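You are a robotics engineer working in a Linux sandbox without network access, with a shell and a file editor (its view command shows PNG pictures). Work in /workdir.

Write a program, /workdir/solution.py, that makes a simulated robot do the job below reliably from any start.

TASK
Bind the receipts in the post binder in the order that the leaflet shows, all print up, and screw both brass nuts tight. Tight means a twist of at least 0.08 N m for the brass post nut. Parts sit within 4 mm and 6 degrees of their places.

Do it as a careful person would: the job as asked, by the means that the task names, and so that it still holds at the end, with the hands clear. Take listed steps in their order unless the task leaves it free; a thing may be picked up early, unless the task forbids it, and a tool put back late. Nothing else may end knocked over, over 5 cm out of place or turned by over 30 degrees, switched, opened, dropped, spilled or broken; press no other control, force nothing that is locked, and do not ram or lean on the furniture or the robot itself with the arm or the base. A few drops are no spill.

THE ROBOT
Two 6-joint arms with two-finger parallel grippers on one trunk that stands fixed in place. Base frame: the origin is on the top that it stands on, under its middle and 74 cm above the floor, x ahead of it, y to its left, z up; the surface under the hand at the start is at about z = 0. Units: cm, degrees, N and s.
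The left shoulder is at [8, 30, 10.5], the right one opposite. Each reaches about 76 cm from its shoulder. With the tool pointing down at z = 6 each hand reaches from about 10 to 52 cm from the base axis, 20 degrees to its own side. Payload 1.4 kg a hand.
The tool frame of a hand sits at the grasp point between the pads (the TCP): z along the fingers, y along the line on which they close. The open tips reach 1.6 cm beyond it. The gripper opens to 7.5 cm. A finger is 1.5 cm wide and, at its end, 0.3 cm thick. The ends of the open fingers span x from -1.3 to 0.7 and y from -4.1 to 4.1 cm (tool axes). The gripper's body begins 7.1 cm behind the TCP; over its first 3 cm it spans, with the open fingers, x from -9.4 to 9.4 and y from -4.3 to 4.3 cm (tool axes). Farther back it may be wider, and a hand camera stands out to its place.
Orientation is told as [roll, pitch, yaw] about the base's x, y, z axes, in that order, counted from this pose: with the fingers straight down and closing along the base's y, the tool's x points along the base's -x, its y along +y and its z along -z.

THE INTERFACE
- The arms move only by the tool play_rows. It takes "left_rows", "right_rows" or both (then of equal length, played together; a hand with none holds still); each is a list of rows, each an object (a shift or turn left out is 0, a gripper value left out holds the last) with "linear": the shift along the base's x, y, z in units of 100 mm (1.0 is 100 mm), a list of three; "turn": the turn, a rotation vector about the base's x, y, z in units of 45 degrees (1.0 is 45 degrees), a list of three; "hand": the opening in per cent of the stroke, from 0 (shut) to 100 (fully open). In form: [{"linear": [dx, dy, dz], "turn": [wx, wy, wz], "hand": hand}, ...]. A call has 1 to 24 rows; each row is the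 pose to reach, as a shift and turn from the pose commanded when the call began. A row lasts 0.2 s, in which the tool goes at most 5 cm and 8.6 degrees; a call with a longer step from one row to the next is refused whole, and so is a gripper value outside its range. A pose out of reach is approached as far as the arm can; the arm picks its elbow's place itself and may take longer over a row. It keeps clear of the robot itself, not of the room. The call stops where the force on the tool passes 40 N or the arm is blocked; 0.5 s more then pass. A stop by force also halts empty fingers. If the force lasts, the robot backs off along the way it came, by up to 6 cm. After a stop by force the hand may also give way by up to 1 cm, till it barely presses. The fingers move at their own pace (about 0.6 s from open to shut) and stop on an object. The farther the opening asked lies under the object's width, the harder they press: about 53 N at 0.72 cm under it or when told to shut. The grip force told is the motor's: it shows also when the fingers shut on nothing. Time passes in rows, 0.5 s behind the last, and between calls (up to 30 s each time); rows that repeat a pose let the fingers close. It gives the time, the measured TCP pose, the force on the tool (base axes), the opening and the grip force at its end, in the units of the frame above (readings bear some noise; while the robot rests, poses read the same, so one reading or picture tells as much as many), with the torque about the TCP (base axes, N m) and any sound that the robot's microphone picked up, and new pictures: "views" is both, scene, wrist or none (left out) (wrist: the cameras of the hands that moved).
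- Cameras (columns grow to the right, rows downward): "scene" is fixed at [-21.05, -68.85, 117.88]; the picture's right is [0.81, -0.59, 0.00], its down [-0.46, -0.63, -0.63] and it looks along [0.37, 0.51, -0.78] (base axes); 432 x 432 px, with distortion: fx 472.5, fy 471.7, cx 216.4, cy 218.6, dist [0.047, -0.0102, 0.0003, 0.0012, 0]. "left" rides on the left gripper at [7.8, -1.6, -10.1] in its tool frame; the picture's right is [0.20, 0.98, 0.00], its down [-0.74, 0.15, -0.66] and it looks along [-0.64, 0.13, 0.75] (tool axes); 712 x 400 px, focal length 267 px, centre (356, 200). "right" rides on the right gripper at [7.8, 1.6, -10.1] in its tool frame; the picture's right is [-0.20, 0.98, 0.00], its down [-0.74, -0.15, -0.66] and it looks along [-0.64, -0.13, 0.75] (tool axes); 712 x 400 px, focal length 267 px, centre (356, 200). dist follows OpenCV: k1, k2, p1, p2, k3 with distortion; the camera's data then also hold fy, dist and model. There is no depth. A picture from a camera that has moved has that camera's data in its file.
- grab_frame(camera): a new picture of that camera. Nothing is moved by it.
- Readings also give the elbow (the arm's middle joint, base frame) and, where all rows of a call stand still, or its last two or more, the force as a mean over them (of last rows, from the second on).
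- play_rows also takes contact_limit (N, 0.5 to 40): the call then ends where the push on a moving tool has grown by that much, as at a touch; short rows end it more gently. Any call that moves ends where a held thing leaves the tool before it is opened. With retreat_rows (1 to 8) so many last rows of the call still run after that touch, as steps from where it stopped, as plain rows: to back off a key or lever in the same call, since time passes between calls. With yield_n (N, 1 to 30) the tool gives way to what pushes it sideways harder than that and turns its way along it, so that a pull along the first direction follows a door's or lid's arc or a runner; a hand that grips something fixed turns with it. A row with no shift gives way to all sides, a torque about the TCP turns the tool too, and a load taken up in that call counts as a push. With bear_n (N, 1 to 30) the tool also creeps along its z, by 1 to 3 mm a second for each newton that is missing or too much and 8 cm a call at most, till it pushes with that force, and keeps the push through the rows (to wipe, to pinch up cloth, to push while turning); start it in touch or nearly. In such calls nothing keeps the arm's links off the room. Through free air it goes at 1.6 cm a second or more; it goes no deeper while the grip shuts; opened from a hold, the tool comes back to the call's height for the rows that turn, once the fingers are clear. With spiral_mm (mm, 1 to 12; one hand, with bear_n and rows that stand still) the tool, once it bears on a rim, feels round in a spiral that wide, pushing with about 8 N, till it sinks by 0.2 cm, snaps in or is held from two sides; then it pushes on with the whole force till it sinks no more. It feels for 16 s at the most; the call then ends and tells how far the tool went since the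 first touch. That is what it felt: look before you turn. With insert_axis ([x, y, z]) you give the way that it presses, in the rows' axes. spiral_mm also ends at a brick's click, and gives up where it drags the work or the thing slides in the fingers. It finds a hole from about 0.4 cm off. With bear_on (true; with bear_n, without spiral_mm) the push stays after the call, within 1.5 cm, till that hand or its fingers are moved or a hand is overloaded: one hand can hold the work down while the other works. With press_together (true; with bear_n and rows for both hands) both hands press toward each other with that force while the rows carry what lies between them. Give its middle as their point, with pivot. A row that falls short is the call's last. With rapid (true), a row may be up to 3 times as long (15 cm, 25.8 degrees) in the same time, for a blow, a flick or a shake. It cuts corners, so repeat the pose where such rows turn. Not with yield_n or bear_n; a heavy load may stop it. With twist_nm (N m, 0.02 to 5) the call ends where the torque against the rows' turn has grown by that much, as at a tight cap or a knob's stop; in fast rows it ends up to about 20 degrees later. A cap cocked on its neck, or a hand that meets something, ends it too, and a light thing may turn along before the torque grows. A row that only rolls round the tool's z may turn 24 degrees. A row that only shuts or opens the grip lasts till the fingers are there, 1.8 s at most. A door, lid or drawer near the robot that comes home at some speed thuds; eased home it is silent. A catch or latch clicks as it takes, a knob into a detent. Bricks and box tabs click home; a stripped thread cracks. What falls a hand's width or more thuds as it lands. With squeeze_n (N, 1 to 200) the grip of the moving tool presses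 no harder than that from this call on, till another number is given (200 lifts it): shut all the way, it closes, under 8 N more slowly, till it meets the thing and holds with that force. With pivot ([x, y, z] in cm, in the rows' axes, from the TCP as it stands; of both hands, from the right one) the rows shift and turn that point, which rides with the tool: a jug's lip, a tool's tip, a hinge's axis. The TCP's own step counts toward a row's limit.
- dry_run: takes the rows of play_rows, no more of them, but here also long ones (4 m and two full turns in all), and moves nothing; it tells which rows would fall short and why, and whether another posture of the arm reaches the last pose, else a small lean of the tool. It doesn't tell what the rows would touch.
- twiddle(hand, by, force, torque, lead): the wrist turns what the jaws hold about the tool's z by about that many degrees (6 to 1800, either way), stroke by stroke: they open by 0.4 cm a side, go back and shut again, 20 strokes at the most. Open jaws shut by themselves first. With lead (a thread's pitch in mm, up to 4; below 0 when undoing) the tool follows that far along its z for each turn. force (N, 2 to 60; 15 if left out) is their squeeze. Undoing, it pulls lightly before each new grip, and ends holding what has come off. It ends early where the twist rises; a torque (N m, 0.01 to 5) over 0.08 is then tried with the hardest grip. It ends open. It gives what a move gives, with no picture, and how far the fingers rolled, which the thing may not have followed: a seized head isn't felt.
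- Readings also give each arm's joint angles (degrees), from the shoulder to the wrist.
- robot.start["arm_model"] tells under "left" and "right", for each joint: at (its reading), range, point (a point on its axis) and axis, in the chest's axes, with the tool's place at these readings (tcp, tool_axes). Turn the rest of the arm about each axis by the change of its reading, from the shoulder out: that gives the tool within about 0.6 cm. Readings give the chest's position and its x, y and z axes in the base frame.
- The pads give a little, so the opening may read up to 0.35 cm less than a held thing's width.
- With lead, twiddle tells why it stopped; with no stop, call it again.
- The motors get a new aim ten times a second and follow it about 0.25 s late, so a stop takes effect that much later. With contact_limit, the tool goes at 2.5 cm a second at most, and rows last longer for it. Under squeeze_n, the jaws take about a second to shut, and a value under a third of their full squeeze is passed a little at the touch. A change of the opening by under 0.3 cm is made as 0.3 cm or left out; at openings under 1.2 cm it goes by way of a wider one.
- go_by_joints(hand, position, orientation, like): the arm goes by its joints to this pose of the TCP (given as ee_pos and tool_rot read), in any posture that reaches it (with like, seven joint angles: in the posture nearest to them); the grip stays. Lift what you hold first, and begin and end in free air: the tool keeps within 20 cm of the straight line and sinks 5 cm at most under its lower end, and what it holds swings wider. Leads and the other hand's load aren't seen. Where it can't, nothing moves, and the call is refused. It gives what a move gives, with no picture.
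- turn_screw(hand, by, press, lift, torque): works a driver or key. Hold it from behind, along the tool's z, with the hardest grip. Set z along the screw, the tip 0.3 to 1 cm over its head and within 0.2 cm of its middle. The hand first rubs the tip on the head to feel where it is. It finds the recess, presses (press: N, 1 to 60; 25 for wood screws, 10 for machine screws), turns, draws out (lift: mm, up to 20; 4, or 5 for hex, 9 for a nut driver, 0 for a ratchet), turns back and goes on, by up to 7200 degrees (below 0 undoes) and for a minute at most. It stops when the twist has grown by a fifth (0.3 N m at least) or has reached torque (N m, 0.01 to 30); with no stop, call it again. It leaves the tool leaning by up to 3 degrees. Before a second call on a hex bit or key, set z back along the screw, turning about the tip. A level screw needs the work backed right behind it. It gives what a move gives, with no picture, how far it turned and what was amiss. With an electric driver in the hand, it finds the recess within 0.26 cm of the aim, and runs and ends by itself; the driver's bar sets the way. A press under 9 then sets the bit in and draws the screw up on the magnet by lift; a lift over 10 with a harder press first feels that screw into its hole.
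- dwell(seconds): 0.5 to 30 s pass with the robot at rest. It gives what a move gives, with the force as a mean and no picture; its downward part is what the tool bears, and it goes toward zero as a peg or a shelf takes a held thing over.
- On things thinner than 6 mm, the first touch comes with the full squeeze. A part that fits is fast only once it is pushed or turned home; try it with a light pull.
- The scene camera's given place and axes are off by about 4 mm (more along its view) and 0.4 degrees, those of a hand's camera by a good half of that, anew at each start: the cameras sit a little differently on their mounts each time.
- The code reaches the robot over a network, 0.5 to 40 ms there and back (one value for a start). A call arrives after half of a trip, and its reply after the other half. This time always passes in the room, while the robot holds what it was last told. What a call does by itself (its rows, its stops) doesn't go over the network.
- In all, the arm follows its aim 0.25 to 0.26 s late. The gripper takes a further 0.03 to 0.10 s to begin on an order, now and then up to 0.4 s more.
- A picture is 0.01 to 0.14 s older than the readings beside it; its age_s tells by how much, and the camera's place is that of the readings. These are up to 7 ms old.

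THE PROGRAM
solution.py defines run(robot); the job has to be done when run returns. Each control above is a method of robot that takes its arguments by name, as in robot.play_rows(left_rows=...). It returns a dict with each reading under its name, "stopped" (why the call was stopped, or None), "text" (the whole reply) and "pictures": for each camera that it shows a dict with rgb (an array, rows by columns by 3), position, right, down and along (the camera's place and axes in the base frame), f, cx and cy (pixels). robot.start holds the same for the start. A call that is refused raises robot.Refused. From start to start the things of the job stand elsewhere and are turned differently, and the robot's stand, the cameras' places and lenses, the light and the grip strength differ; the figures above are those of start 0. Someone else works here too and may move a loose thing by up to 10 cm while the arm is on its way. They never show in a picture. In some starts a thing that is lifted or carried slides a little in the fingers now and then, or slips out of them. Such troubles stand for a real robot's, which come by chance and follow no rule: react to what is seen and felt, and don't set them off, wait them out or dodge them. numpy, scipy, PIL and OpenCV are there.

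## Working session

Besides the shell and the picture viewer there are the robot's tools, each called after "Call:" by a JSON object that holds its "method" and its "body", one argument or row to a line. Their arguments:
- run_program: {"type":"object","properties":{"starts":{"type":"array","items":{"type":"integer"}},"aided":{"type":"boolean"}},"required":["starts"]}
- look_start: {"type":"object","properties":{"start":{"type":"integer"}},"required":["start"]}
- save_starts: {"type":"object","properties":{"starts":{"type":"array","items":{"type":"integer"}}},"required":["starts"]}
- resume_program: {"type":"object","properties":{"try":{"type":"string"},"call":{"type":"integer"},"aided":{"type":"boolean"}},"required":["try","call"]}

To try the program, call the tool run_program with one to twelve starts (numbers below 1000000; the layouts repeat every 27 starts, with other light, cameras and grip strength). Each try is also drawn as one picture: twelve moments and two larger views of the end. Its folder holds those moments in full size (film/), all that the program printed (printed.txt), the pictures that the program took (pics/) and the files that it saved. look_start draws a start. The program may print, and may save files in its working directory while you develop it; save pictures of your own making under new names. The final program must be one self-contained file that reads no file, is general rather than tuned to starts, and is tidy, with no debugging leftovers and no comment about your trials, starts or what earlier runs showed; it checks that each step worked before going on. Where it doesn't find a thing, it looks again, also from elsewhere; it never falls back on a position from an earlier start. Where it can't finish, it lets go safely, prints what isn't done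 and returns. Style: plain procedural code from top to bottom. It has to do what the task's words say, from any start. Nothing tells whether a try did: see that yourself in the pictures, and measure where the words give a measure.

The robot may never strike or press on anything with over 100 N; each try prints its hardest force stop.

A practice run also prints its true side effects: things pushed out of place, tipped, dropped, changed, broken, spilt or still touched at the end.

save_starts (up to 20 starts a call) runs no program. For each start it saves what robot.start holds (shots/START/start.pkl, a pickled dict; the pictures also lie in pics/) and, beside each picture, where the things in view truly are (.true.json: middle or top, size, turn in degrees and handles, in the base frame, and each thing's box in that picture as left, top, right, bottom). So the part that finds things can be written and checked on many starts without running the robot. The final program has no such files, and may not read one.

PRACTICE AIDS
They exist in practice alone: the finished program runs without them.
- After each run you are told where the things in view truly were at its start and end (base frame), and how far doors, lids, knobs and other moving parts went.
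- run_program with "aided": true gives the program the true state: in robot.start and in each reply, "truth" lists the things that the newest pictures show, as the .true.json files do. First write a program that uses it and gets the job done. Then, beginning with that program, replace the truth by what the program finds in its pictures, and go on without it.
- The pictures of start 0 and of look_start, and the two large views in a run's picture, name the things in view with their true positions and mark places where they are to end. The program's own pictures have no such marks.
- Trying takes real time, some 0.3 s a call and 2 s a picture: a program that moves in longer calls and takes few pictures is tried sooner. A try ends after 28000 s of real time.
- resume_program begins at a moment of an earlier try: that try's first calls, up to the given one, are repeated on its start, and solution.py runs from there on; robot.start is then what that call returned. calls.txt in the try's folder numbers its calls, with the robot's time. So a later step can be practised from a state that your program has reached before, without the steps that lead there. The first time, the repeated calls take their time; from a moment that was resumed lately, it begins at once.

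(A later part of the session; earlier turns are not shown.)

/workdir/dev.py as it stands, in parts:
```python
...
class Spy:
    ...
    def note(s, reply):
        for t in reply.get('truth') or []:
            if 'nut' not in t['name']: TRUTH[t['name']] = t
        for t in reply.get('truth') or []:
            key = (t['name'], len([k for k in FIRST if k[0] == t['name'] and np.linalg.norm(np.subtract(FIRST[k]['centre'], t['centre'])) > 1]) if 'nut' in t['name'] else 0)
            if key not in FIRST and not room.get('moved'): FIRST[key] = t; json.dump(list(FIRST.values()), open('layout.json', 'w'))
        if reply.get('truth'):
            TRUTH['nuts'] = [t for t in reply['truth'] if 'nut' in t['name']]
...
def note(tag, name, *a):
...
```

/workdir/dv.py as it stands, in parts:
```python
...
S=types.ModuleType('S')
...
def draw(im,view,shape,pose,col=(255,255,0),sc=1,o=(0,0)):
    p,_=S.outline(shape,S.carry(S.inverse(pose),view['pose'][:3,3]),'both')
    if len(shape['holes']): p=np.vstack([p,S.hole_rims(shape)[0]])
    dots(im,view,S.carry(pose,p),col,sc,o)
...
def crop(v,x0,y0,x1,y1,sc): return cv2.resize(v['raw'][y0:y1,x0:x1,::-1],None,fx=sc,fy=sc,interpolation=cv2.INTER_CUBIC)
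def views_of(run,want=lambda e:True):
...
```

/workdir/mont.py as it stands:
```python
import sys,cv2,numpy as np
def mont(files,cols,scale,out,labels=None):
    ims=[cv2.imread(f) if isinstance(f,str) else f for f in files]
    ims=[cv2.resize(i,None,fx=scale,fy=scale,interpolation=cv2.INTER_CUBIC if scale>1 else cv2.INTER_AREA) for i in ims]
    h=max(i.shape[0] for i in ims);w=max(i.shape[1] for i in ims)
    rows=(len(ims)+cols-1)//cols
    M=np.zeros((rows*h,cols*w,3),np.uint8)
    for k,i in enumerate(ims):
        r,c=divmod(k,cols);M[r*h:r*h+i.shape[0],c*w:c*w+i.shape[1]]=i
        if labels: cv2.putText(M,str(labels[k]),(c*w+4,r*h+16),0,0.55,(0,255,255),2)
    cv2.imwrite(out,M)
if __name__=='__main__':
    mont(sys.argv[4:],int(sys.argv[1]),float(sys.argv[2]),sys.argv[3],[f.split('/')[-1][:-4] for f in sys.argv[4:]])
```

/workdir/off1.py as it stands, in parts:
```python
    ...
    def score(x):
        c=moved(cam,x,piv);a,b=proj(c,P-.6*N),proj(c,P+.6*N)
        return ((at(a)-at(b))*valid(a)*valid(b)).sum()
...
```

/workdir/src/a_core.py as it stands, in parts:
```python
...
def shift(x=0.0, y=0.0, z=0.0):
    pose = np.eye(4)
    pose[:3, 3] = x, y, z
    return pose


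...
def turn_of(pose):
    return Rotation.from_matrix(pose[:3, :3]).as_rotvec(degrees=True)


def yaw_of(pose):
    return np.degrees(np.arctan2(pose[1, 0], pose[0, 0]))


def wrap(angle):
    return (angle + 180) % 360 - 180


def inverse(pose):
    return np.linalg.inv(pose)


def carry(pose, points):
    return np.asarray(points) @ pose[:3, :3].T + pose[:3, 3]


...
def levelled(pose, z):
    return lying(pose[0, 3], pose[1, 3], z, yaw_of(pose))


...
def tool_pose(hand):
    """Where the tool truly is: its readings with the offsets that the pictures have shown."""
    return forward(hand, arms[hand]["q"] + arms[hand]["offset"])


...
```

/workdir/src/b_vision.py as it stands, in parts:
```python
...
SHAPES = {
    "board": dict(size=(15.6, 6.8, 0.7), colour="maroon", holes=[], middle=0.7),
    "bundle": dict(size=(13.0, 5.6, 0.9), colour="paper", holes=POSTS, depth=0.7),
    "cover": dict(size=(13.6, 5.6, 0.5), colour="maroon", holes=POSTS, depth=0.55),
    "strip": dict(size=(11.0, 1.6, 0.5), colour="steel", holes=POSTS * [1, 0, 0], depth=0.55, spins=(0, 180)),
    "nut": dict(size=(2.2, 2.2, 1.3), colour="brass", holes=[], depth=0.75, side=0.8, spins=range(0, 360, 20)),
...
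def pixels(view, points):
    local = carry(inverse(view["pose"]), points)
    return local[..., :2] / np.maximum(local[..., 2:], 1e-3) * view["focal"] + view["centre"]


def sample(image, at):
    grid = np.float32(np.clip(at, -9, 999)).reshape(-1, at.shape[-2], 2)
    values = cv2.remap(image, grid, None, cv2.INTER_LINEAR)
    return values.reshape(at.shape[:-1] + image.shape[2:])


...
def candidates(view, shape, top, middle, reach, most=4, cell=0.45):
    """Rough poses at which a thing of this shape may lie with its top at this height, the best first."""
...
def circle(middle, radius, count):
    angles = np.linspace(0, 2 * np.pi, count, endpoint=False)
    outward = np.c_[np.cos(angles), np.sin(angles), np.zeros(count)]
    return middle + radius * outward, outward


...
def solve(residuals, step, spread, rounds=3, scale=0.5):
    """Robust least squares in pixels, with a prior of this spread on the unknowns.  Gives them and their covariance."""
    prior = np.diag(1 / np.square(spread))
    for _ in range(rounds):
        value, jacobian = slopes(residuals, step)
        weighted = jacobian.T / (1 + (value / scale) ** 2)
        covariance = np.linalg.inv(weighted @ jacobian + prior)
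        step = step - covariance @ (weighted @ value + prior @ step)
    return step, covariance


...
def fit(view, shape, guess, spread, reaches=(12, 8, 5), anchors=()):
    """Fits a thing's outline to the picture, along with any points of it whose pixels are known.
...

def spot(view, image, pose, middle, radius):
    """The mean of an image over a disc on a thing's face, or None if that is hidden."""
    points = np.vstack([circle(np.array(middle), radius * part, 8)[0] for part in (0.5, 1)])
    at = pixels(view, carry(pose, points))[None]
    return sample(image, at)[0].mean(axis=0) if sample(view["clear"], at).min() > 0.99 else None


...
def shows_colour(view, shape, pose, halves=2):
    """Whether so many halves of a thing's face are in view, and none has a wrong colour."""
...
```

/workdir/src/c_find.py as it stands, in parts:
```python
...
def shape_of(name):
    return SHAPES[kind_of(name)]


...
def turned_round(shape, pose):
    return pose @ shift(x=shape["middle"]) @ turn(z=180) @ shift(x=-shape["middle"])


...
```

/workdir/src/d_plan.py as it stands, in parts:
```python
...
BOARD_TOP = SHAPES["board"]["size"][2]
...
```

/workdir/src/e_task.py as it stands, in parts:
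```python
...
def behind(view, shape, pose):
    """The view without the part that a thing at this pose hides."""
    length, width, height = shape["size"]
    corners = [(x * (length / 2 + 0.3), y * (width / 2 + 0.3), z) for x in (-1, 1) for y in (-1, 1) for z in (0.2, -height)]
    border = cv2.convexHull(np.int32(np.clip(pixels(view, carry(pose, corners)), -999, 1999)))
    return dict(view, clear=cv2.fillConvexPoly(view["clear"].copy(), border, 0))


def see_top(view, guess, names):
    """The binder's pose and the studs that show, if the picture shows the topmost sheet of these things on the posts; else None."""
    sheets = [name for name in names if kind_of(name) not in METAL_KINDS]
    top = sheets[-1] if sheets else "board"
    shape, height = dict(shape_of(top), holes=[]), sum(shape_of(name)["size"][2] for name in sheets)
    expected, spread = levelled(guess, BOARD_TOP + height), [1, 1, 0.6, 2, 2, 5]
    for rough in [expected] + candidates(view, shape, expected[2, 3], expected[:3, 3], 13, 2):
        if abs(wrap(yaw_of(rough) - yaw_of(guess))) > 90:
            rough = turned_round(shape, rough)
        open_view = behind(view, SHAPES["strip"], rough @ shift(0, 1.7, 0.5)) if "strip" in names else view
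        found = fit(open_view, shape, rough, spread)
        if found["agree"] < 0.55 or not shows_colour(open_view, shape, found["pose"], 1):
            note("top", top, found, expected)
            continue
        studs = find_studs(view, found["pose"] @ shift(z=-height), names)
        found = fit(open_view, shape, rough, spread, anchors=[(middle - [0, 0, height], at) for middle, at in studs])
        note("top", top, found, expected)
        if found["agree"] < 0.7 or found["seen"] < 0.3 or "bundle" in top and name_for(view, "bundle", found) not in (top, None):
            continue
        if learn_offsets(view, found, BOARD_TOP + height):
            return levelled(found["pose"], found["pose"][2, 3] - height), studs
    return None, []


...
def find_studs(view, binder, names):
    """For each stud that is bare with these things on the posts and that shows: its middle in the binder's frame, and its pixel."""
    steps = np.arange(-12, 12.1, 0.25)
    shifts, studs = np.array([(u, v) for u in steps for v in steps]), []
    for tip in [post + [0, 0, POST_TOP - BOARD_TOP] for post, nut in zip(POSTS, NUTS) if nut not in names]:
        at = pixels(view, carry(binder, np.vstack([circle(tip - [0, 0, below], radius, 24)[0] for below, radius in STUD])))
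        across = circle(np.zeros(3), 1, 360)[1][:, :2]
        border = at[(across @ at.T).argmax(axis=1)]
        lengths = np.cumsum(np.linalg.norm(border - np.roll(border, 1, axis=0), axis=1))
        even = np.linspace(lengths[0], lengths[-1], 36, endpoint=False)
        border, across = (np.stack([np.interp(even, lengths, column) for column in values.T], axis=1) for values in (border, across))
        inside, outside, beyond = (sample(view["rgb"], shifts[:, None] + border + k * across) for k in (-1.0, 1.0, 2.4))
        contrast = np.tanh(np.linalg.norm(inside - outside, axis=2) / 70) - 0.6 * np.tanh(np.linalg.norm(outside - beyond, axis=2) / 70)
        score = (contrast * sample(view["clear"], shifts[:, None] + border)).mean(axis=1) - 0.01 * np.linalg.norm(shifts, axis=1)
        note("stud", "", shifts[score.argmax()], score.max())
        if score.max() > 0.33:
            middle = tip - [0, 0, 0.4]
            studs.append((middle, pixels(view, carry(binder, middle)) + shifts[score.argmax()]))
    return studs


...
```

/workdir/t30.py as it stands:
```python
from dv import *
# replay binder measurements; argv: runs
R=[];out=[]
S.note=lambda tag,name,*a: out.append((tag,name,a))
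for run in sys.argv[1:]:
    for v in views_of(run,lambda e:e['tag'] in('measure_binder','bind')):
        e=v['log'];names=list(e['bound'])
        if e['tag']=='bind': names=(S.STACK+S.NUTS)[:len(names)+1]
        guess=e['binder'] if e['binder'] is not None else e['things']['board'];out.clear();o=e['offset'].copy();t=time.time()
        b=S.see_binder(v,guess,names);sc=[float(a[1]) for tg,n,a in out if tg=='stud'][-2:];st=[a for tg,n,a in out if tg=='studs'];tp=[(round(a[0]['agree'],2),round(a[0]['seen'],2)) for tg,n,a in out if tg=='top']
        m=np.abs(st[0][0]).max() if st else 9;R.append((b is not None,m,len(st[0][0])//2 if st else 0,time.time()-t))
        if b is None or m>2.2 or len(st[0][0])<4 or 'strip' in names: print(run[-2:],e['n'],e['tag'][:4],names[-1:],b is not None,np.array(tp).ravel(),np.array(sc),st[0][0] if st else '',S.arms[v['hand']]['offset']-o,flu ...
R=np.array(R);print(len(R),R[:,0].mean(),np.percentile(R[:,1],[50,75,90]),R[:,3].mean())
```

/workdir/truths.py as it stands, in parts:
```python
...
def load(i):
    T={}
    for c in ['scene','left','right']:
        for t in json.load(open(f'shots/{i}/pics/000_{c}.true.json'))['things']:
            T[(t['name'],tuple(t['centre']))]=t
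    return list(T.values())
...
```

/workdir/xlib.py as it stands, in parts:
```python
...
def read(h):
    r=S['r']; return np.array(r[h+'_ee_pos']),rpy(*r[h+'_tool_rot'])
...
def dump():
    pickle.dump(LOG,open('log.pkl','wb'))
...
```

View /workdir/v/a.png

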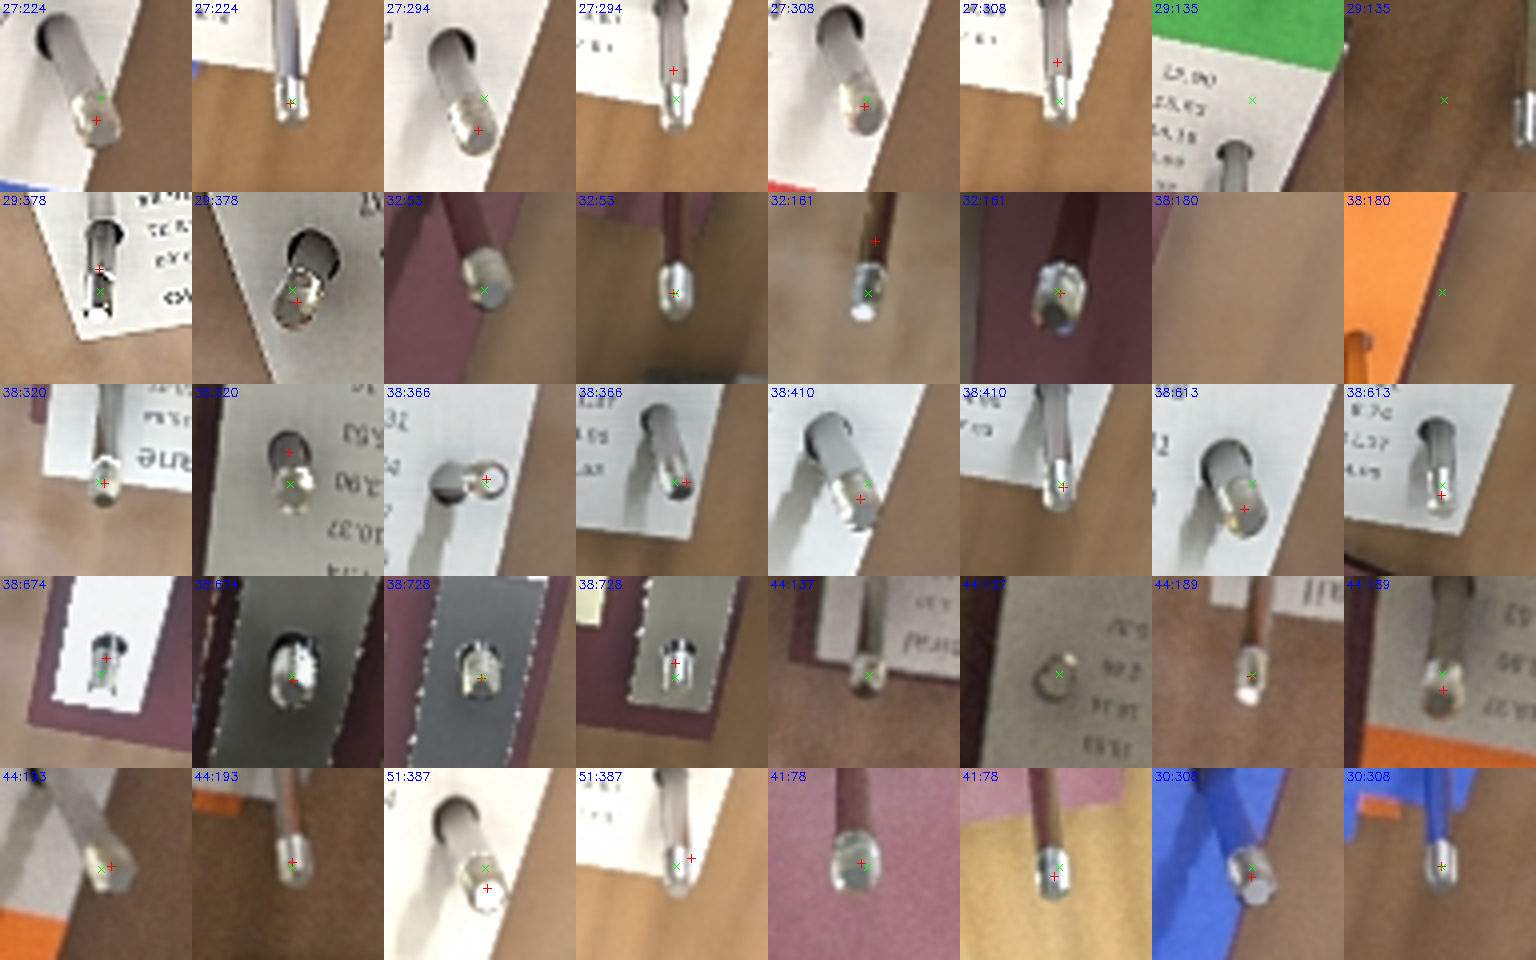

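```bash
cd /workdir; cat > t32.py <<'E'
from dv import *
D=[];cur={}
orig=S.find_studs
def spy(view,binder,names):
    if cur.get('done'): return []
    cur['done']=1
    for post,nut in zip(S.POSTS,S.NUTS):
        if nut in names: continue
        tip=post+[0,0,7.6];u=S.pixels(view,S.carry(binder,tip-[0,0,.4]))
        if not(20<u[0]<690 and 20<u[1]<380): continue
        o=np.int32(u)-40;pad=lambda im:cv2.copyMakeBorder(im,40,40,40,40,cv2.BORDER_REPLICATE)[o[1]+40:o[1]+120,o[0]+40:o[0]+120].copy()
        D.append(dict(tag=cur['tag'],top=names[-1:],view=dict(rgb=pad(view['rgb']),clear=pad(view['clear']),pose=view['pose'].copy(),focal=view['focal'],centre=view['centre']-o),raw=pad(view['raw'].copy()),binder=binder,tip=tip))
    return []
S.find_studs=spy
for run in '27 29 30 32 38 41 44 51'.split():
    for v in views_of('018_start'+run,lambda e:e['tag'] in('measure_binder','bind')):
        e=v['log'];names=list(e['bound'])
        if e['tag']=='bind': names=(S.STACK+S.NUTS)[:len(names)+1]
        cur.clear();cur['tag']=f"{run}:{e['n']}"
        S.see_top(v,e['binder'] if e['binder'] is not None else e['things']['board'],names)
pickle.dump(D,open('studs.pkl','wb'));print(len(D))
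E
python3 t32.py
cat > t33.py <<'E'
from dv import *
D=pickle.load(open('studs.pkl','rb'))
steps=np.arange(-12,12.1,.5);shifts=np.array([(u,v) for u in steps for v in steps])
def scores(d):
    view,binder,tip=d['view'],d['binder'],d['tip']
    at=S.pixels(view,S.carry(binder,np.vstack([S.circle(tip-[0,0,b],r,24)[0] for b,r in S.STUD])))
    across=S.circle(np.zeros(3),1,360)[1][:,:2];border=at[(across@at.T).argmax(axis=1)]
    L=np.cumsum(np.linalg.norm(border-np.roll(border,1,axis=0),axis=1));even=np.linspace(L[0],L[-1],36,endpoint=False)
    border,across=(np.stack([np.interp(even,L,c) for c in v.T],axis=1) for v in(border,across))
    i2,i,o,b,f=(S.sample(view['rgb'],shifts[:,None]+border+k*across) for k in(-2.2,-1,1,2.4,5))
    T=lambda a,b,s=70:np.tanh(np.linalg.norm(a-b,axis=2)/s)
    ends=S.pixels(view,S.carry(binder,[tip,tip-[0,0,.85]]));ax=ends[0]-ends[1];dist=np.linalg.norm(S.carry(binder,tip)-view['pose'][:3,3]);pc=view['focal']/dist
    up=across@ax/np.linalg.norm(ax)
    clear=S.sample(view['clear'],shifts[:,None]+border)
    cm=np.linalg.norm(shifts,axis=1)/pc
    A=((T(i,o)-.6*T(o,b))*clear).mean(1)
    w=np.where(up>-.5,1,.3);w=w/w.sum()
    B=((T(i,o)-.6*T(o,b)-.5*T(b,f)*(up>.3))*clear)@w
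    busy=T(i,np.roll(i,2,axis=1))+T(i,i2)-(T(b,np.roll(b,2,axis=1))+T(b,f))*(up>-.3)
    C=((T(i,o)-.6*T(o,b)+.4*busy)*clear)@w
    return dict(A=A-.01*np.linalg.norm(shifts,axis=1),B=B-(cm/.9)**2,C=C-(cm/.8)**2),pc
ims=[];R=[]
for d in D:
    sc,pc=scores(d);best={k:shifts[s.argmax()] for k,s in sc.items()};P=np.array(list(best.values()));R.append([np.linalg.norm(p)/pc for p in P]+[s.max() for s in sc.values()])
    if np.ptp(P,axis=0).max()>1.6 and max(s.max() for s in sc.values())>.3:
        u=S.pixels(d['view'],S.carry(d['binder'],d['tip']-[0,0,.4]));im=cv2.resize(d['raw'][20:60,20:60,::-1],None,fx=4,fy=4,interpolation=cv2.INTER_CUBIC)
        for (k,s),col,m in zip(best.items(),((0,0,255),(0,200,0),(255,0,0)),(0,1,3)): cv2.drawMarker(im,tuple(np.int32((u+s-20+.5)*4)),col,m,8)
        cv2.putText(im,d['tag']+' %.2f'%sc['C'].max(),(2,12),0,.4,(255,0,255));ims.append(im)
R=np.array(R);print(len(ims),np.percentile(R,[5,10,50,90,95],axis=0));mont(ims[:50],10,1,'v/a.png')
E
python3 t33.py
```

```text
297
31 [[0.03 0.03 0.03 0.31 0.13 0.31]
 [0.03 0.03 0.04 0.42 0.34 0.52]
 [0.1  0.1  0.1  0.58 0.54 0.77]
 [0.38 0.26 0.27 0.68 0.68 0.97]
 [0.51 0.31 0.32 0.7  0.7  1.  ]]
```

View /workdir/v/a.png

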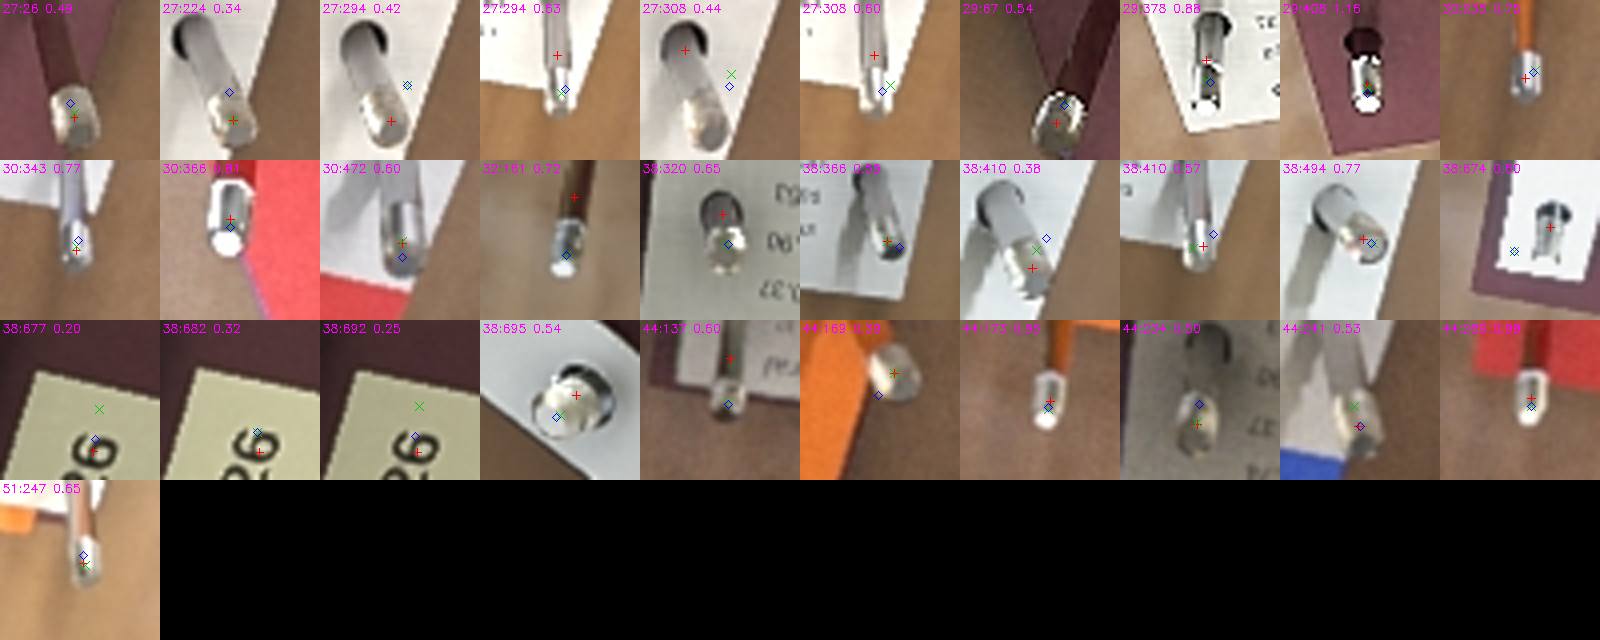

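```bash
cd /workdir; cat > t34.py <<'E'
from dv import *
out=[];S.note=lambda tag,name,*a: out.append((tag,name,a));ims=[]
for arg in sys.argv[1:]:
    run,n=arg.split(':');run=run if '_' in run else '018_start'+run
    for v in views_of(run,lambda e:e['n']==int(n)):
        e=v['log'];names=list(e['bound'])
        if e['tag']=='bind': names=(S.STACK+S.NUTS)[:len(names)+1]
        guess=e['binder'] if e['binder'] is not None else e['things']['board'];out.clear();p0=v['pose'].copy()
        b,studs=S.see_top(v,guess,names);tg,top,(f,exp)=[o for o in out if o[0]=='top'][-1]
        o=np.array([170,0]);im=crop(v,170,0,540,300,2);draw(im,v,dict(S.shape_of(top)),f['pose'],(0,0,255),2,o)
        d=S.inverse(exp)@p0@S.inverse(v['pose'])@f['pose'];print(arg,top,'%.2f'%f['agree'],d[:3,3],S.turn_of(d),np.sqrt(np.diag(f['covariance'])))
        for m,at in studs: cv2.drawMarker(im,tuple(np.int32((at-o+.5)*2)),(0,255,0),0,9)
        cv2.putText(im,arg[-7:],(2,12),0,.5,(255,0,0));ims.append(im)
mont(ims,2,1,'v/a.png')
E
python3 t34.py 27:294 38:410 38:613 51:387
```

```text
27:294 red bundle 0.92 [-0.42 -0.11  0.05] [ 2.14 -1.52 -0.32] [0.01 0.01 0.04 0.38 0.36 0.13]
38:410 red bundle 0.96 [-0.35  0.07  0.19] [-0.25 -1.42 -1.7 ] [0.01 0.01 0.04 0.53 0.34 0.14]
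38:613 yellow bundle 0.96 [-0.4   0.01  0.06] [ 0.58 -1.71 -0.66] [0.01 0.01 0.04 0.65 0.32 0.14]
51:387 red bundle 0.97 [-0.24 -0.12  0.06] [-0.41 -1.29 -0.07] [0.02 0.01 0.04 0.42 0.38 0.13]
```

View /workdir/v/a.png

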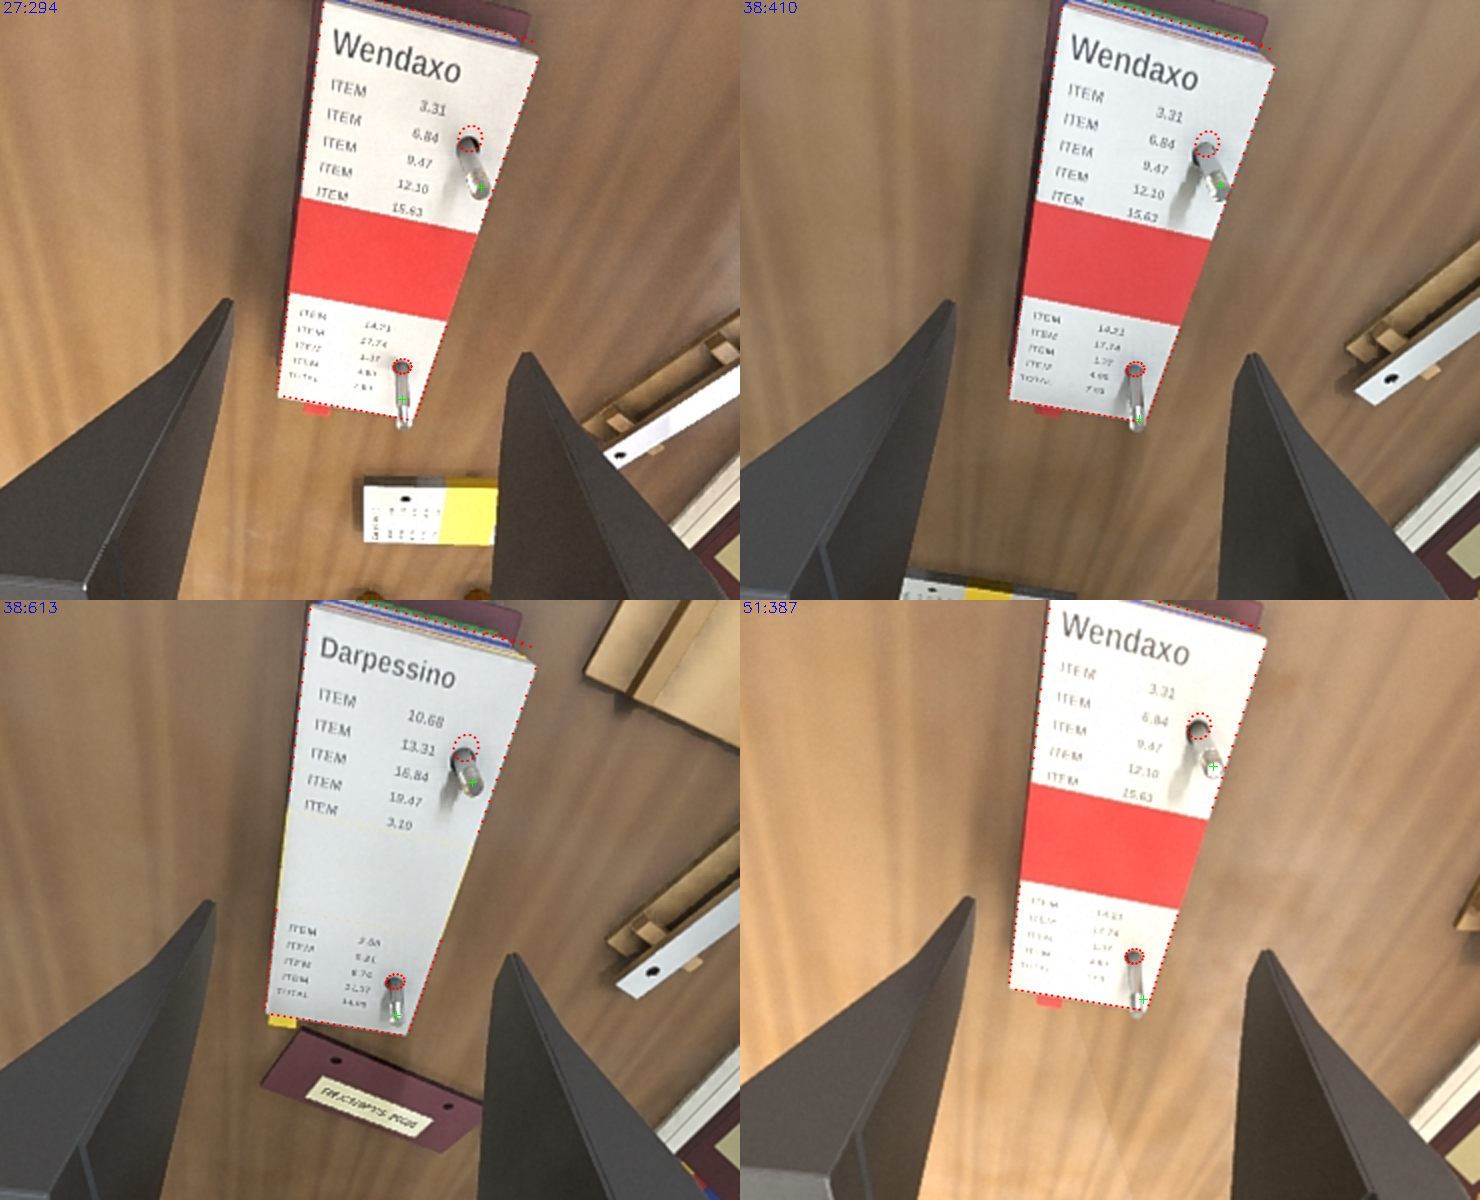

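```bash
cd /workdir; python3 - <<'E'
s=open('src/b_vision.py').read()
s=s.replace('''def spot(view''','''def fit_closely(view, shape, guess, spread, slides):
    """A fit that is begun anew at several places along the thing's length, since other edges may lie close to its ends."""
    first = fit(view, shape, guess, spread)
    middle = guess @ levelled(inverse(guess) @ first["pose"], 0)
    fits = [fit(view, shape, middle @ shift(x=slid), spread, (4,)) for slid in slides]
    return max(fits + [first], key=lambda found: found["agree"])


def spot(view''')
open('src/b_vision.py','w').write(s)
s=open('src/e_task.py').read()
a=s.index('    shape, height = dict(shape_of(top), holes=[])');b=s.index('        if found["agree"] < 0.7 or found["seen"] < 0.3')
s=s[:a]+'''    shape, height = shape_of(top), sum(shape_of(name)["size"][2] for name in sheets)
    expected, spread = levelled(guess, BOARD_TOP + height), [1, 1, 0.6, 2, 2, 5]
    for rough in [expected] + candidates(view, shape, expected[2, 3], expected[:3, 3], 13, 2):
        if abs(wrap(yaw_of(rough) - yaw_of(guess))) > 90:
            rough = turned_round(shape, rough)
        open_view = behind(view, SHAPES["strip"], rough @ shift(0, 1.7, 0.5)) if "strip" in names else view
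        found = fit_closely(open_view, shape, rough, spread, (0, -0.35, 0.35))
        studs = find_studs(view, found["pose"] @ shift(z=-height), names)
        if top == "board":
            found = fit(view, shape, rough, spread, anchors=studs)
        note("top", top, found, expected)
        if not shows_colour(open_view, shape, found["pose"], 1):
            continue
'''+s[b:]
s=s.replace('''.mean(axis=1) - 0.01 * np.linalg.norm(shifts, axis=1)
''','''.mean(axis=1)
        score -= (np.linalg.norm(shifts, axis=1) * np.linalg.norm(carry(binder, tip) - view["pose"][:3, 3]) / view["focal"] / 0.7) ** 2
''').replace("if score.max() > 0.33:","if score.max() > 0.3:")
open('src/e_task.py','w').write(s)
E
python3 t30.py 018_start{27,29,30,32,38,41,44,51} | cut -c1-150 | grep -v "cover'\] False" | tail -50
```

```text
27 174 bind ['blue card'] True [0.89 0.91] [0.55 0.66] [-0.07  3.14  0.6   0.83] [0.   0.02 0.01 0.04 0.05 0.03]
27 200 meas ['blue card'] True [0.94 0.87] [0.73 0.56] [-1.53 -0.98 -1.95 -2.36] [-0.   -0.03 -0.03  0.06 -0.02  0.02]
27 418 bind ['cover'] True [0.93 0.93] [0.63 0.68] [-0.1   2.28  0.71  1.43] [ 0.   -0.04  0.03  0.04  0.01  0.01]
27 424 meas ['cover'] True [0.86 0.69] [0.7  0.59] [-0.97  0.25 -1.52 -2.47] [ 0.    0.1  -0.39  0.42  0.13  0.36]
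27 468 bind ['strip'] False [0.93 0.29 0.82 0.67] [0.28 0.29]  [0. 0. 0. 0. 0. 0.]
29 67 meas [] True [0.81 0.75] [0.6  0.17] [0.13 0.06] [ 0.    0.21  0.3   0.11 -0.05 -0.  ]
29 106 meas ['green card'] True [0.95 0.91] [0.6  0.63] [1.42 0.5  2.22 1.18] [ 0.    0.02 -0.08 -0.08 -0.13  0.02]
29 128 bind ['green bundle'] True [0.95 0.95] [0.71 0.54] [0.23 0.44 1.03 2.45] [ 0.    0.02  0.06 -0.14 -0.12  0.12]
29 135 meas ['green bundle'] False [0.6  0.65 0.9  0.58 0.83 0.85] [0.   0.28]  [0.   0.13 0.28 0.28 0.26 0.72]
29 140 meas ['green bundle'] True [0.57 0.64 0.93 0.64] [0.44 0.6 ] [ 2.66 -1.47  0.65 -1.3 ] [ 0.    0.19 -0.01 -0.24 -0.08 -0.37]
29 462 bind ['strip'] True [0.93 0.34 0.95 1.  ] [0.3  0.65] [ 0.72 -1.83] [0.   0.02 0.03 0.05 0.01 0.72]
30 151 meas ['green bundle'] False [0.88 0.95 0.4  0.52 0.25 0.7 ] [0.03 0.  ]  [0. 0. 0. 0. 0. 0.]
30 225 meas ['green bundle'] False [0.87 0.96 0.5  0.55 0.22 0.71] [0.05 0.  ]  [0. 0. 0. 0. 0. 0.]
30 308 bind ['blue card'] True [0.93 0.92] [0.44 0.57] [-0.69  3.19 -0.36  0.58] [0.   0.03 0.03 0.08 0.05 0.01]
30 315 meas ['blue card'] True [0.27 0.85 0.92 0.84] [0.65 0.53] [-1.54 -1.51 -1.56 -3.75] [-0.   -0.04 -0.08  0.03  0.01 -0.06]
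30 337 bind ['blue bundle'] True [0.94 0.68] [0.68 0.64] [ 0.16 -0.44 -0.32 -3.26] [ 0.   -0.07  0.    0.39  0.37  0.17]
30 343 meas ['blue bundle'] True [0.91 1.  ] [0.59 0.51] [-2.59  0.75 -0.48  0.06] [ 0.    0.04 -0.11  0.05 -0.05  0.04]
30 366 meas ['red card'] True [0.92 0.87] [0.71 0.65] [-0.98 -0.03 -1.23 -2.35] [-0.   -0.04 -0.07  0.18  0.24 -0.11]
32 53 meas [] True [0.75 0.83] [0.1  0.55] [-0.52 -0.15] [ 0.    0.1  -0.32  0.84 -0.6  -0.06]
32 169 meas [] True [0.8  0.84] [0.09 0.45] [-0.15 -0.03] [ 0.   -0.16 -0.11  0.58 -0.07  0.03]
38 104 meas ['green bundle'] True [0.92 0.96] [0.44 0.69] [ 1.12 -2.55  0.9  -1.  ] [-0.   -0.08 -0.14  0.11  0.05  0.  ]
38 180 bind ['orange card'] True [0.79 0.88] [0.37 0.6 ] [ 0.08 -3.3   0.23 -2.49] [-0.    0.08  0.14  0.2  -0.6   0.15]
38 183 meas ['orange card'] True [0.79 0.97] [0.38 0.59] [ 1.45 -3.21  0.84 -2.95] [-0.    0.07 -0.09  0.14 -0.36 -0.03]
38 219 bind ['orange bundle'] True [0.93 0.86] [0.42 0.67] [ 2.47 -2.16  1.53 -0.42] [ 0.   -0.03 -0.01 -0.15  0.31 -0.43]
38 265 meas ['blue card'] True [0.95 0.94] [0.57 0.59] [-0.62 -1.28 -0.46 -2.31] [-0.    0.08 -0.11 -0.48  0.39  0.03]
38 674 bind ['strip'] False [0.88 0.59 0.45 0.53 0.32 0.7 ] [0.1  0.03]  [0. 0. 0. 0. 0. 0.]
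38 695 meas ['strip'] True [1.   0.32 0.72 1.  ] [0.59 0.42] [1.08 1.18 0.22 1.1 ] [-0.    0.08 -0.04  0.01  0.06 -0.  ]
38 700 meas ['strip'] False [0.91 0.34 0.66 0.63] [0.41 0.08]  [0. 0. 0. 0. 0. 0.]
38 705 meas ['strip'] False [0.85 0.59 0.55 0.54] [0.35 0.34]  [0. 0. 0. 0. 0. 0.]
38 710 meas ['strip'] False [0.78 0.6  0.64 0.63] [0.54 0.06]  [0. 0. 0. 0. 0. 0.]
38 716 meas ['strip'] False [0.98 0.3  0.55 0.35] [0.19 0.18]  [0. 0. 0. 0. 0. 0.]
38 721 meas ['strip'] False [0.7  0.29 0.47 0.24] [0.29 0.01]  [0. 0. 0. 0. 0. 0.]
38 728 meas ['strip'] True [1.   0.35 0.98 1.  ] [0.5  0.44] [-0.45 -1.02 -0.21 -0.53] [-0.   -0.02  0.02 -0.12 -0.03  0.08]
38 747 bind ['first nut'] True [1.   0.35 0.85 1.   0.87 1.  ] [0.58] [0.27 0.02] [ 0.   -0.16  0.29 -0.09  0.08 -0.  ]
41 78 meas [] True [0.98 0.81] [0.4  0.65] [-1.52 -0.91 -1.13  2.36] [ 0.    0.56 -0.75  1.79 -0.6  -0.08]
41 98 bind ['green card'] True [0.97 0.95] [0.47 0.63] [-3.95 -0.84 -1.18 -0.27] [ 0.   -0.25  0.57 -0.05 -0.16 -0.02]
44 117 bind ['green card'] True [0.96 0.97] [0.53 0.67] [-0.56 -3.05 -0.13 -1.34] [ 0.   -0.17  0.44 -0.2   0.33 -0.1 ]
44 153 meas ['green bundle'] True [0.93 1.  ] [0.49 0.59] [ 2.01 -2.67  0.51 -2.02] [ 0.   -0.02  0.05 -0.03  0.27 -0.05]
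44 169 bind ['orange card'] True [0.86 0.93] [0.27 0.44] [ 0.6  -3.63] [ 0.    0.17  0.05  0.3  -0.74  0.52]
44 193 meas ['orange bundle'] True [0.93 1.  ] [0.48 0.6 ] [ 2.14 -2.9  -0.07 -1.77] [ 0.   -0.18 -0.26  0.01  0.75 -0.03]
44 211 bind ['blue card'] True [0.92 0.95] [0.43 0.61] [-0.41 -3.16 -0.42 -2.63] [ 0.    0.24  0.05 -0.09 -0.73  0.25]
44 215 meas ['blue card'] True [0.84 0.93] [0.73 0.44] [0.72 0.17 0.01 5.03] [ 0.    0.04  0.18  0.48 -0.77 -0.01]
44 238 meas ['blue bundle'] True [0.93 0.83] [0.43 0.66] [ 2.55 -2.04 -0.21 -1.23] [ 0.   -0.19 -0.12 -0.28  0.8  -0.1 ]
44 289 meas ['red card'] True [0.91 1.  ] [0.61 0.51] [ 1.48 -1.15  1.1  -2.64] [ 0.   -0.6   0.15  1.18 -0.58 -0.64]
44 292 meas ['red card'] True [0.88 0.98] [0.61 0.48] [ 1.66 -1.05  1.63 -2.35] [ 0.   -0.03  0.04 -0.07 -0.06  0.05]
44 301 meas ['red card'] True [0.92 0.96] [0.51 0.65] [-0.11 -2.56  0.09 -1.78] [ 0.    0.14  0.24 -0.01 -1.13  0.08]
44 310 meas ['red card'] True [0.88 0.9 ] [0.63 0.58] [ 1.52 -0.75  1.24 -2.25] [ 0.   -0.22 -0.19 -0.33  0.64  0.11]
44 318 meas ['red card'] True [0.91 1.  ] [0.5  0.61] [ 0.27 -2.85  0.21 -2.72] [ 0.    0.06  0.02  0.   -1.09 -0.14]
51 199 meas ['green bundle'] True [0.94 0.98] [0.56 0.44] [-0.68 -2.9   0.18 -1.86] [ 0.   -0.02  0.11  0.07  0.01  0.03]
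169 0.834319526627219 [1.73 2.85 9.  ] 0.4609175461989183
```

```bash
cd /workdir; sed -i "s/\[o for o in out if o\[0\]=='top'\]\[-1\]/[o for o in out if o[0]=='top'][0]/; s/im=crop(v,170,0,540,300,2);draw(im,v,dict(S.shape_of(top)),f\['pose'\],(0,0,255),2,o)/im=crop(v,170,0,540,300,1.4);draw(im,v,dict(S.shape_of(top)),f['pose'],(0,255,255),1.4,o)/; s/(at-o+.5)\*2/(at-o+.5)*1.4/; s/mont(ims,2/mont(ims,3/" t34.py; python3 t34.py 38:674 38:695 38:700 38:705 38:716 38:721 38:728 38:747 29:462 | cut -c1-150; ./nt 018_start38 660 760 60 150 | grep -v "top\|studs"
```

```text
38:674 cover 0.88 [0.23 0.36 0.78] [-0.79 -4.13 -0.22] [0.01 0.02 0.04 0.85 0.28 0.22]
38:695 cover 1.00 [ 0.23 -0.12  0.03] [ 0.19 -0.23 -0.22] [0.07 0.02 0.05 1.07 1.06 0.35]
38:700 cover 0.91 [0.29 0.22 0.02] [ 0.45 -0.22 -0.09] [0.07 0.02 0.04 1.08 1.06 0.36]
38:705 cover 0.85 [ 0.4   0.44 -0.01] [ 1.04  0.22 -0.52] [0.06 0.02 0.03 1.   0.88 0.32]
38:716 cover 0.98 [ 0.22 -0.12  0.06] [ 0.27 -0.02 -0.55] [0.28 0.06 0.25 1.01 1.73 0.46]
38:721 cover 0.70 [-0.28 -0.01  0.01] [0.15 0.04 1.07] [0.4  0.08 0.56 1.27 1.96 0.57]
38:728 cover 1.00 [ 0.41 -0.36  0.01] [-0.27  0.   -0.39] [0.03 0.03 0.1  1.34 0.63 0.29]
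38:747 cover 1.00 [0.1  0.08 0.1 ] [ 0.   -0.16 -0.07] [0.02 0.03 0.08 1.42 0.56 0.34]
29:462 cover 0.93 [0.   0.02 0.05] [0.86 0.75 0.09] [0.04 0.03 0.06 1.78 0.51 0.18]
[660] held strip ag 0.91 seen 0.46 d [-0.09 -0.09 0.23] [ 1.15 1.91 -0.28] T[34.2, 37.9] y-91.0 t1 z[10.2, 11.0] 
[664] dip [-0.01 -0.02] exp [ 0.05 -0.05] gap 0.49 first 0.80 sunk 0.91 F [-5.4, -2.0, 7.2] T [0.3, -0.04, 0.02] w 1.49 g 55.1
[666] held strip ag 0.85 seen 0.46 d [-0.05 -0.01 0.12] [0.73 0.18 0.04] T[34.3, 38.1] y-90.0 t4 z[9.2, 10.1] 
[670] dip [0.09 0.01] exp [ 0.05 -0.05] gap 0.74 first 0.80 sunk 1.49 F [-3.6, -0.8, 2.1] T [0.16, -0.01, 0.03] w 1.49 g 55.2
[671] lowered [-0.06 -0.04 -0.05] F [6.8, 3.3, 0.7] T [-0.04, 0.04, 0.01] w 1.49 g 55.4
[692] == plan first nut left straight lean 0 along -0 [-4. 1.7 8.45] [ 0. 0. 120.] from [42.41 -0.3 1.3 ] [0. 0. 0.]
[710] TROUBLE first nut the binder is not to be seen
[713] == plan first nut left straight lean 8 along -0 [-4. 1.7 8.45] [ 0. 0. 120.] from [42.41 -0.3 1.3 ] [0. 0. 0.]
[723] TROUBLE first nut the binder is not to be seen
[725] == plan first nut left straight lean -10 along 0 [-4. 1.7 8.45] [-0. 0. 0.] from [42.41 -0.3 1.3 ] [0. 0. 0.]
[731] close first nut [-0.06 -1.52 0. ] [ 0. 0. -0.] N[29.1, -6.8, 0.7] y-178.0 t0 z[0.0, 1.3] N[43.4, -1.4, 0.7] y-142.0 t0 z[0.0, 1.3]
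[734] close first nut [0.02 0.05 0. ] [ 0. 0. -0.] N[29.1, -6.8, 0.7] y-178.0 t0 z[0.0, 1.3] N[43.4, -1.4, 0.7] y-142.0 t0 z[0.0, 1.3]
[736] gripped [ 0.06 -0.17 0.14] F [0.9, 0.0, 4.4] T [0.01, 0.22, -0.09] w 1.93 g 54.8
[738] held first nut ag 0.86 seen 0.48 d [-0.11 -0.02 -0.13] [-0.27 -0.17 0. ] N[29.1, -6.8, 0.7] y-178.0 t0 z[0.0, 1.3] N[43.2, -1.2, 4.2] y-135.0 t1
[740] held first nut ag 0.86 seen 0.48 d [ 0. -0.01 -0.01] [-0.28 -0.25 0. ] N[29.1, -6.8, 0.7] y-178.0 t0 z[0.0, 1.3] N[34.6, 42.1, 11.4] y-69.0 t1 z
[744] dip [ 0.1 -0.04] exp [ 0.06 -0.03] gap 0.55 first 0.46 sunk 0.46 F [-6.4, -1.9, 3.4] T [-0.09, -0.04, -0.02] w 1.93 g 55.0
[744] lowered [ 0.04 -0.03 0.08] F [-6.4, -1.9, 3.4] T [-0.09, -0.04, -0.02] w 1.93 g 55.0
```

View /workdir/v/a.png

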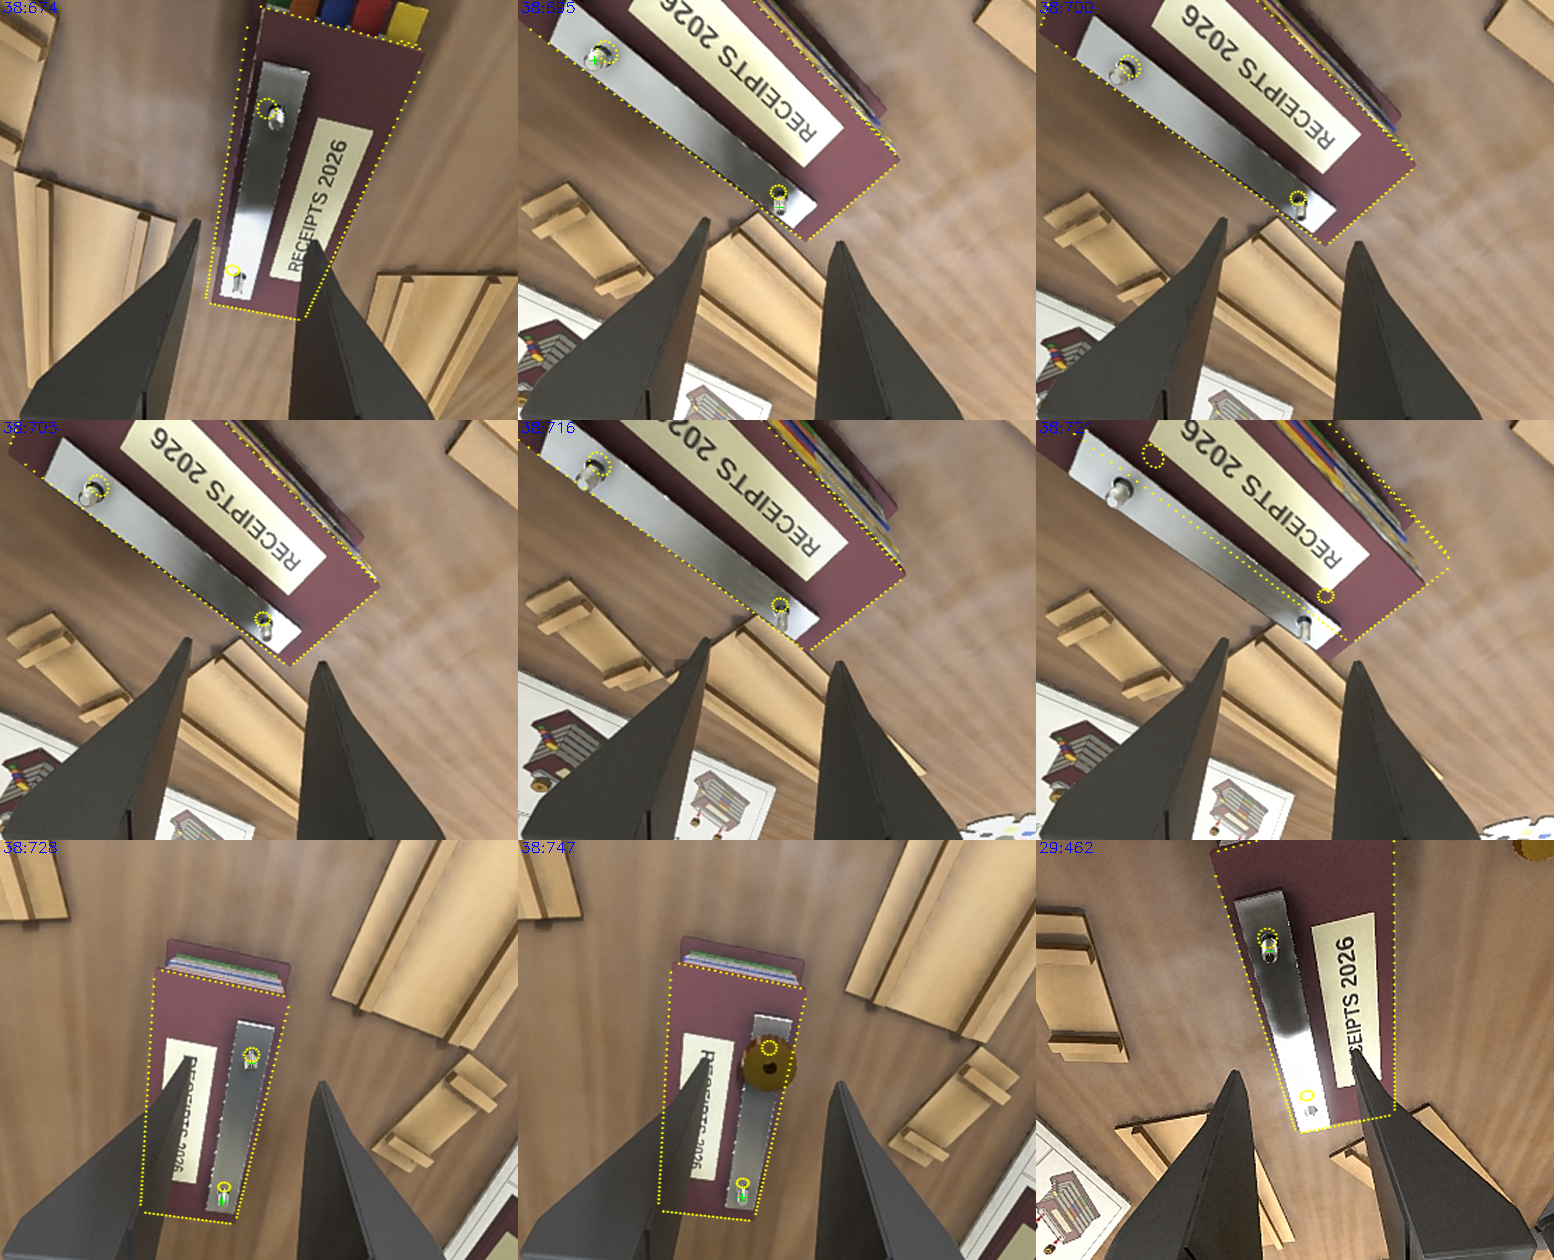

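```bash
cd /workdir; cat > t35.py <<'E'
from dv import *
for run in '27 29 38'.split():
    k=0
    for v in views_of('018_start'+run,lambda e:e['tag']=='see_held' and e['holds']=='cover'):
        f=S.fit(v,S.SHAPES['cover'],S.tool_pose(v['hand'])@v['log']['grasped'],[1,.3,.5,2,4,3])
        xs=np.arange(-6.5,6.5,.02);ys=np.arange(-2.7,1.2,.02);G=np.dstack([*np.meshgrid(xs,ys),np.zeros((len(ys),len(xs)))]);at=S.pixels(v,S.carry(f['pose'],G))
        im=S.sample(v['rgb'],at)[...,1];c=S.sample(v['clear'],at)>.99;m=(im>(np.percentile(im[c],20)+np.percentile(im[c],92))/2)&c
        n,l,st,_=cv2.connectedComponentsWithStats(np.uint8(m));j=1+st[1:,4].argmax();Y,X=np.nonzero(l==j)
        print(run,'%.2f'%f['agree'],xs[np.int32(np.percentile(X,[.3,99.7]))],ys[np.int32(np.percentile(Y,[.5,99.5]))]);k+=1
        if k>1: break
E
python3 t35.py
```

```text
27 0.90 [-4.  -0.7] [-2.14  0.1 ]
27 0.97 [-3.98  4.06] [-2.1  0.1]
29 0.82 [-3.98  4.14] [-2.12  0.1 ]
29 0.97 [-4.    4.04] [-2.08  0.1 ]
38 0.96 [-3.96  4.34] [-2.14  0.12]
38 0.96 [-3.98  4.  ] [-2.14  0.1 ]
```

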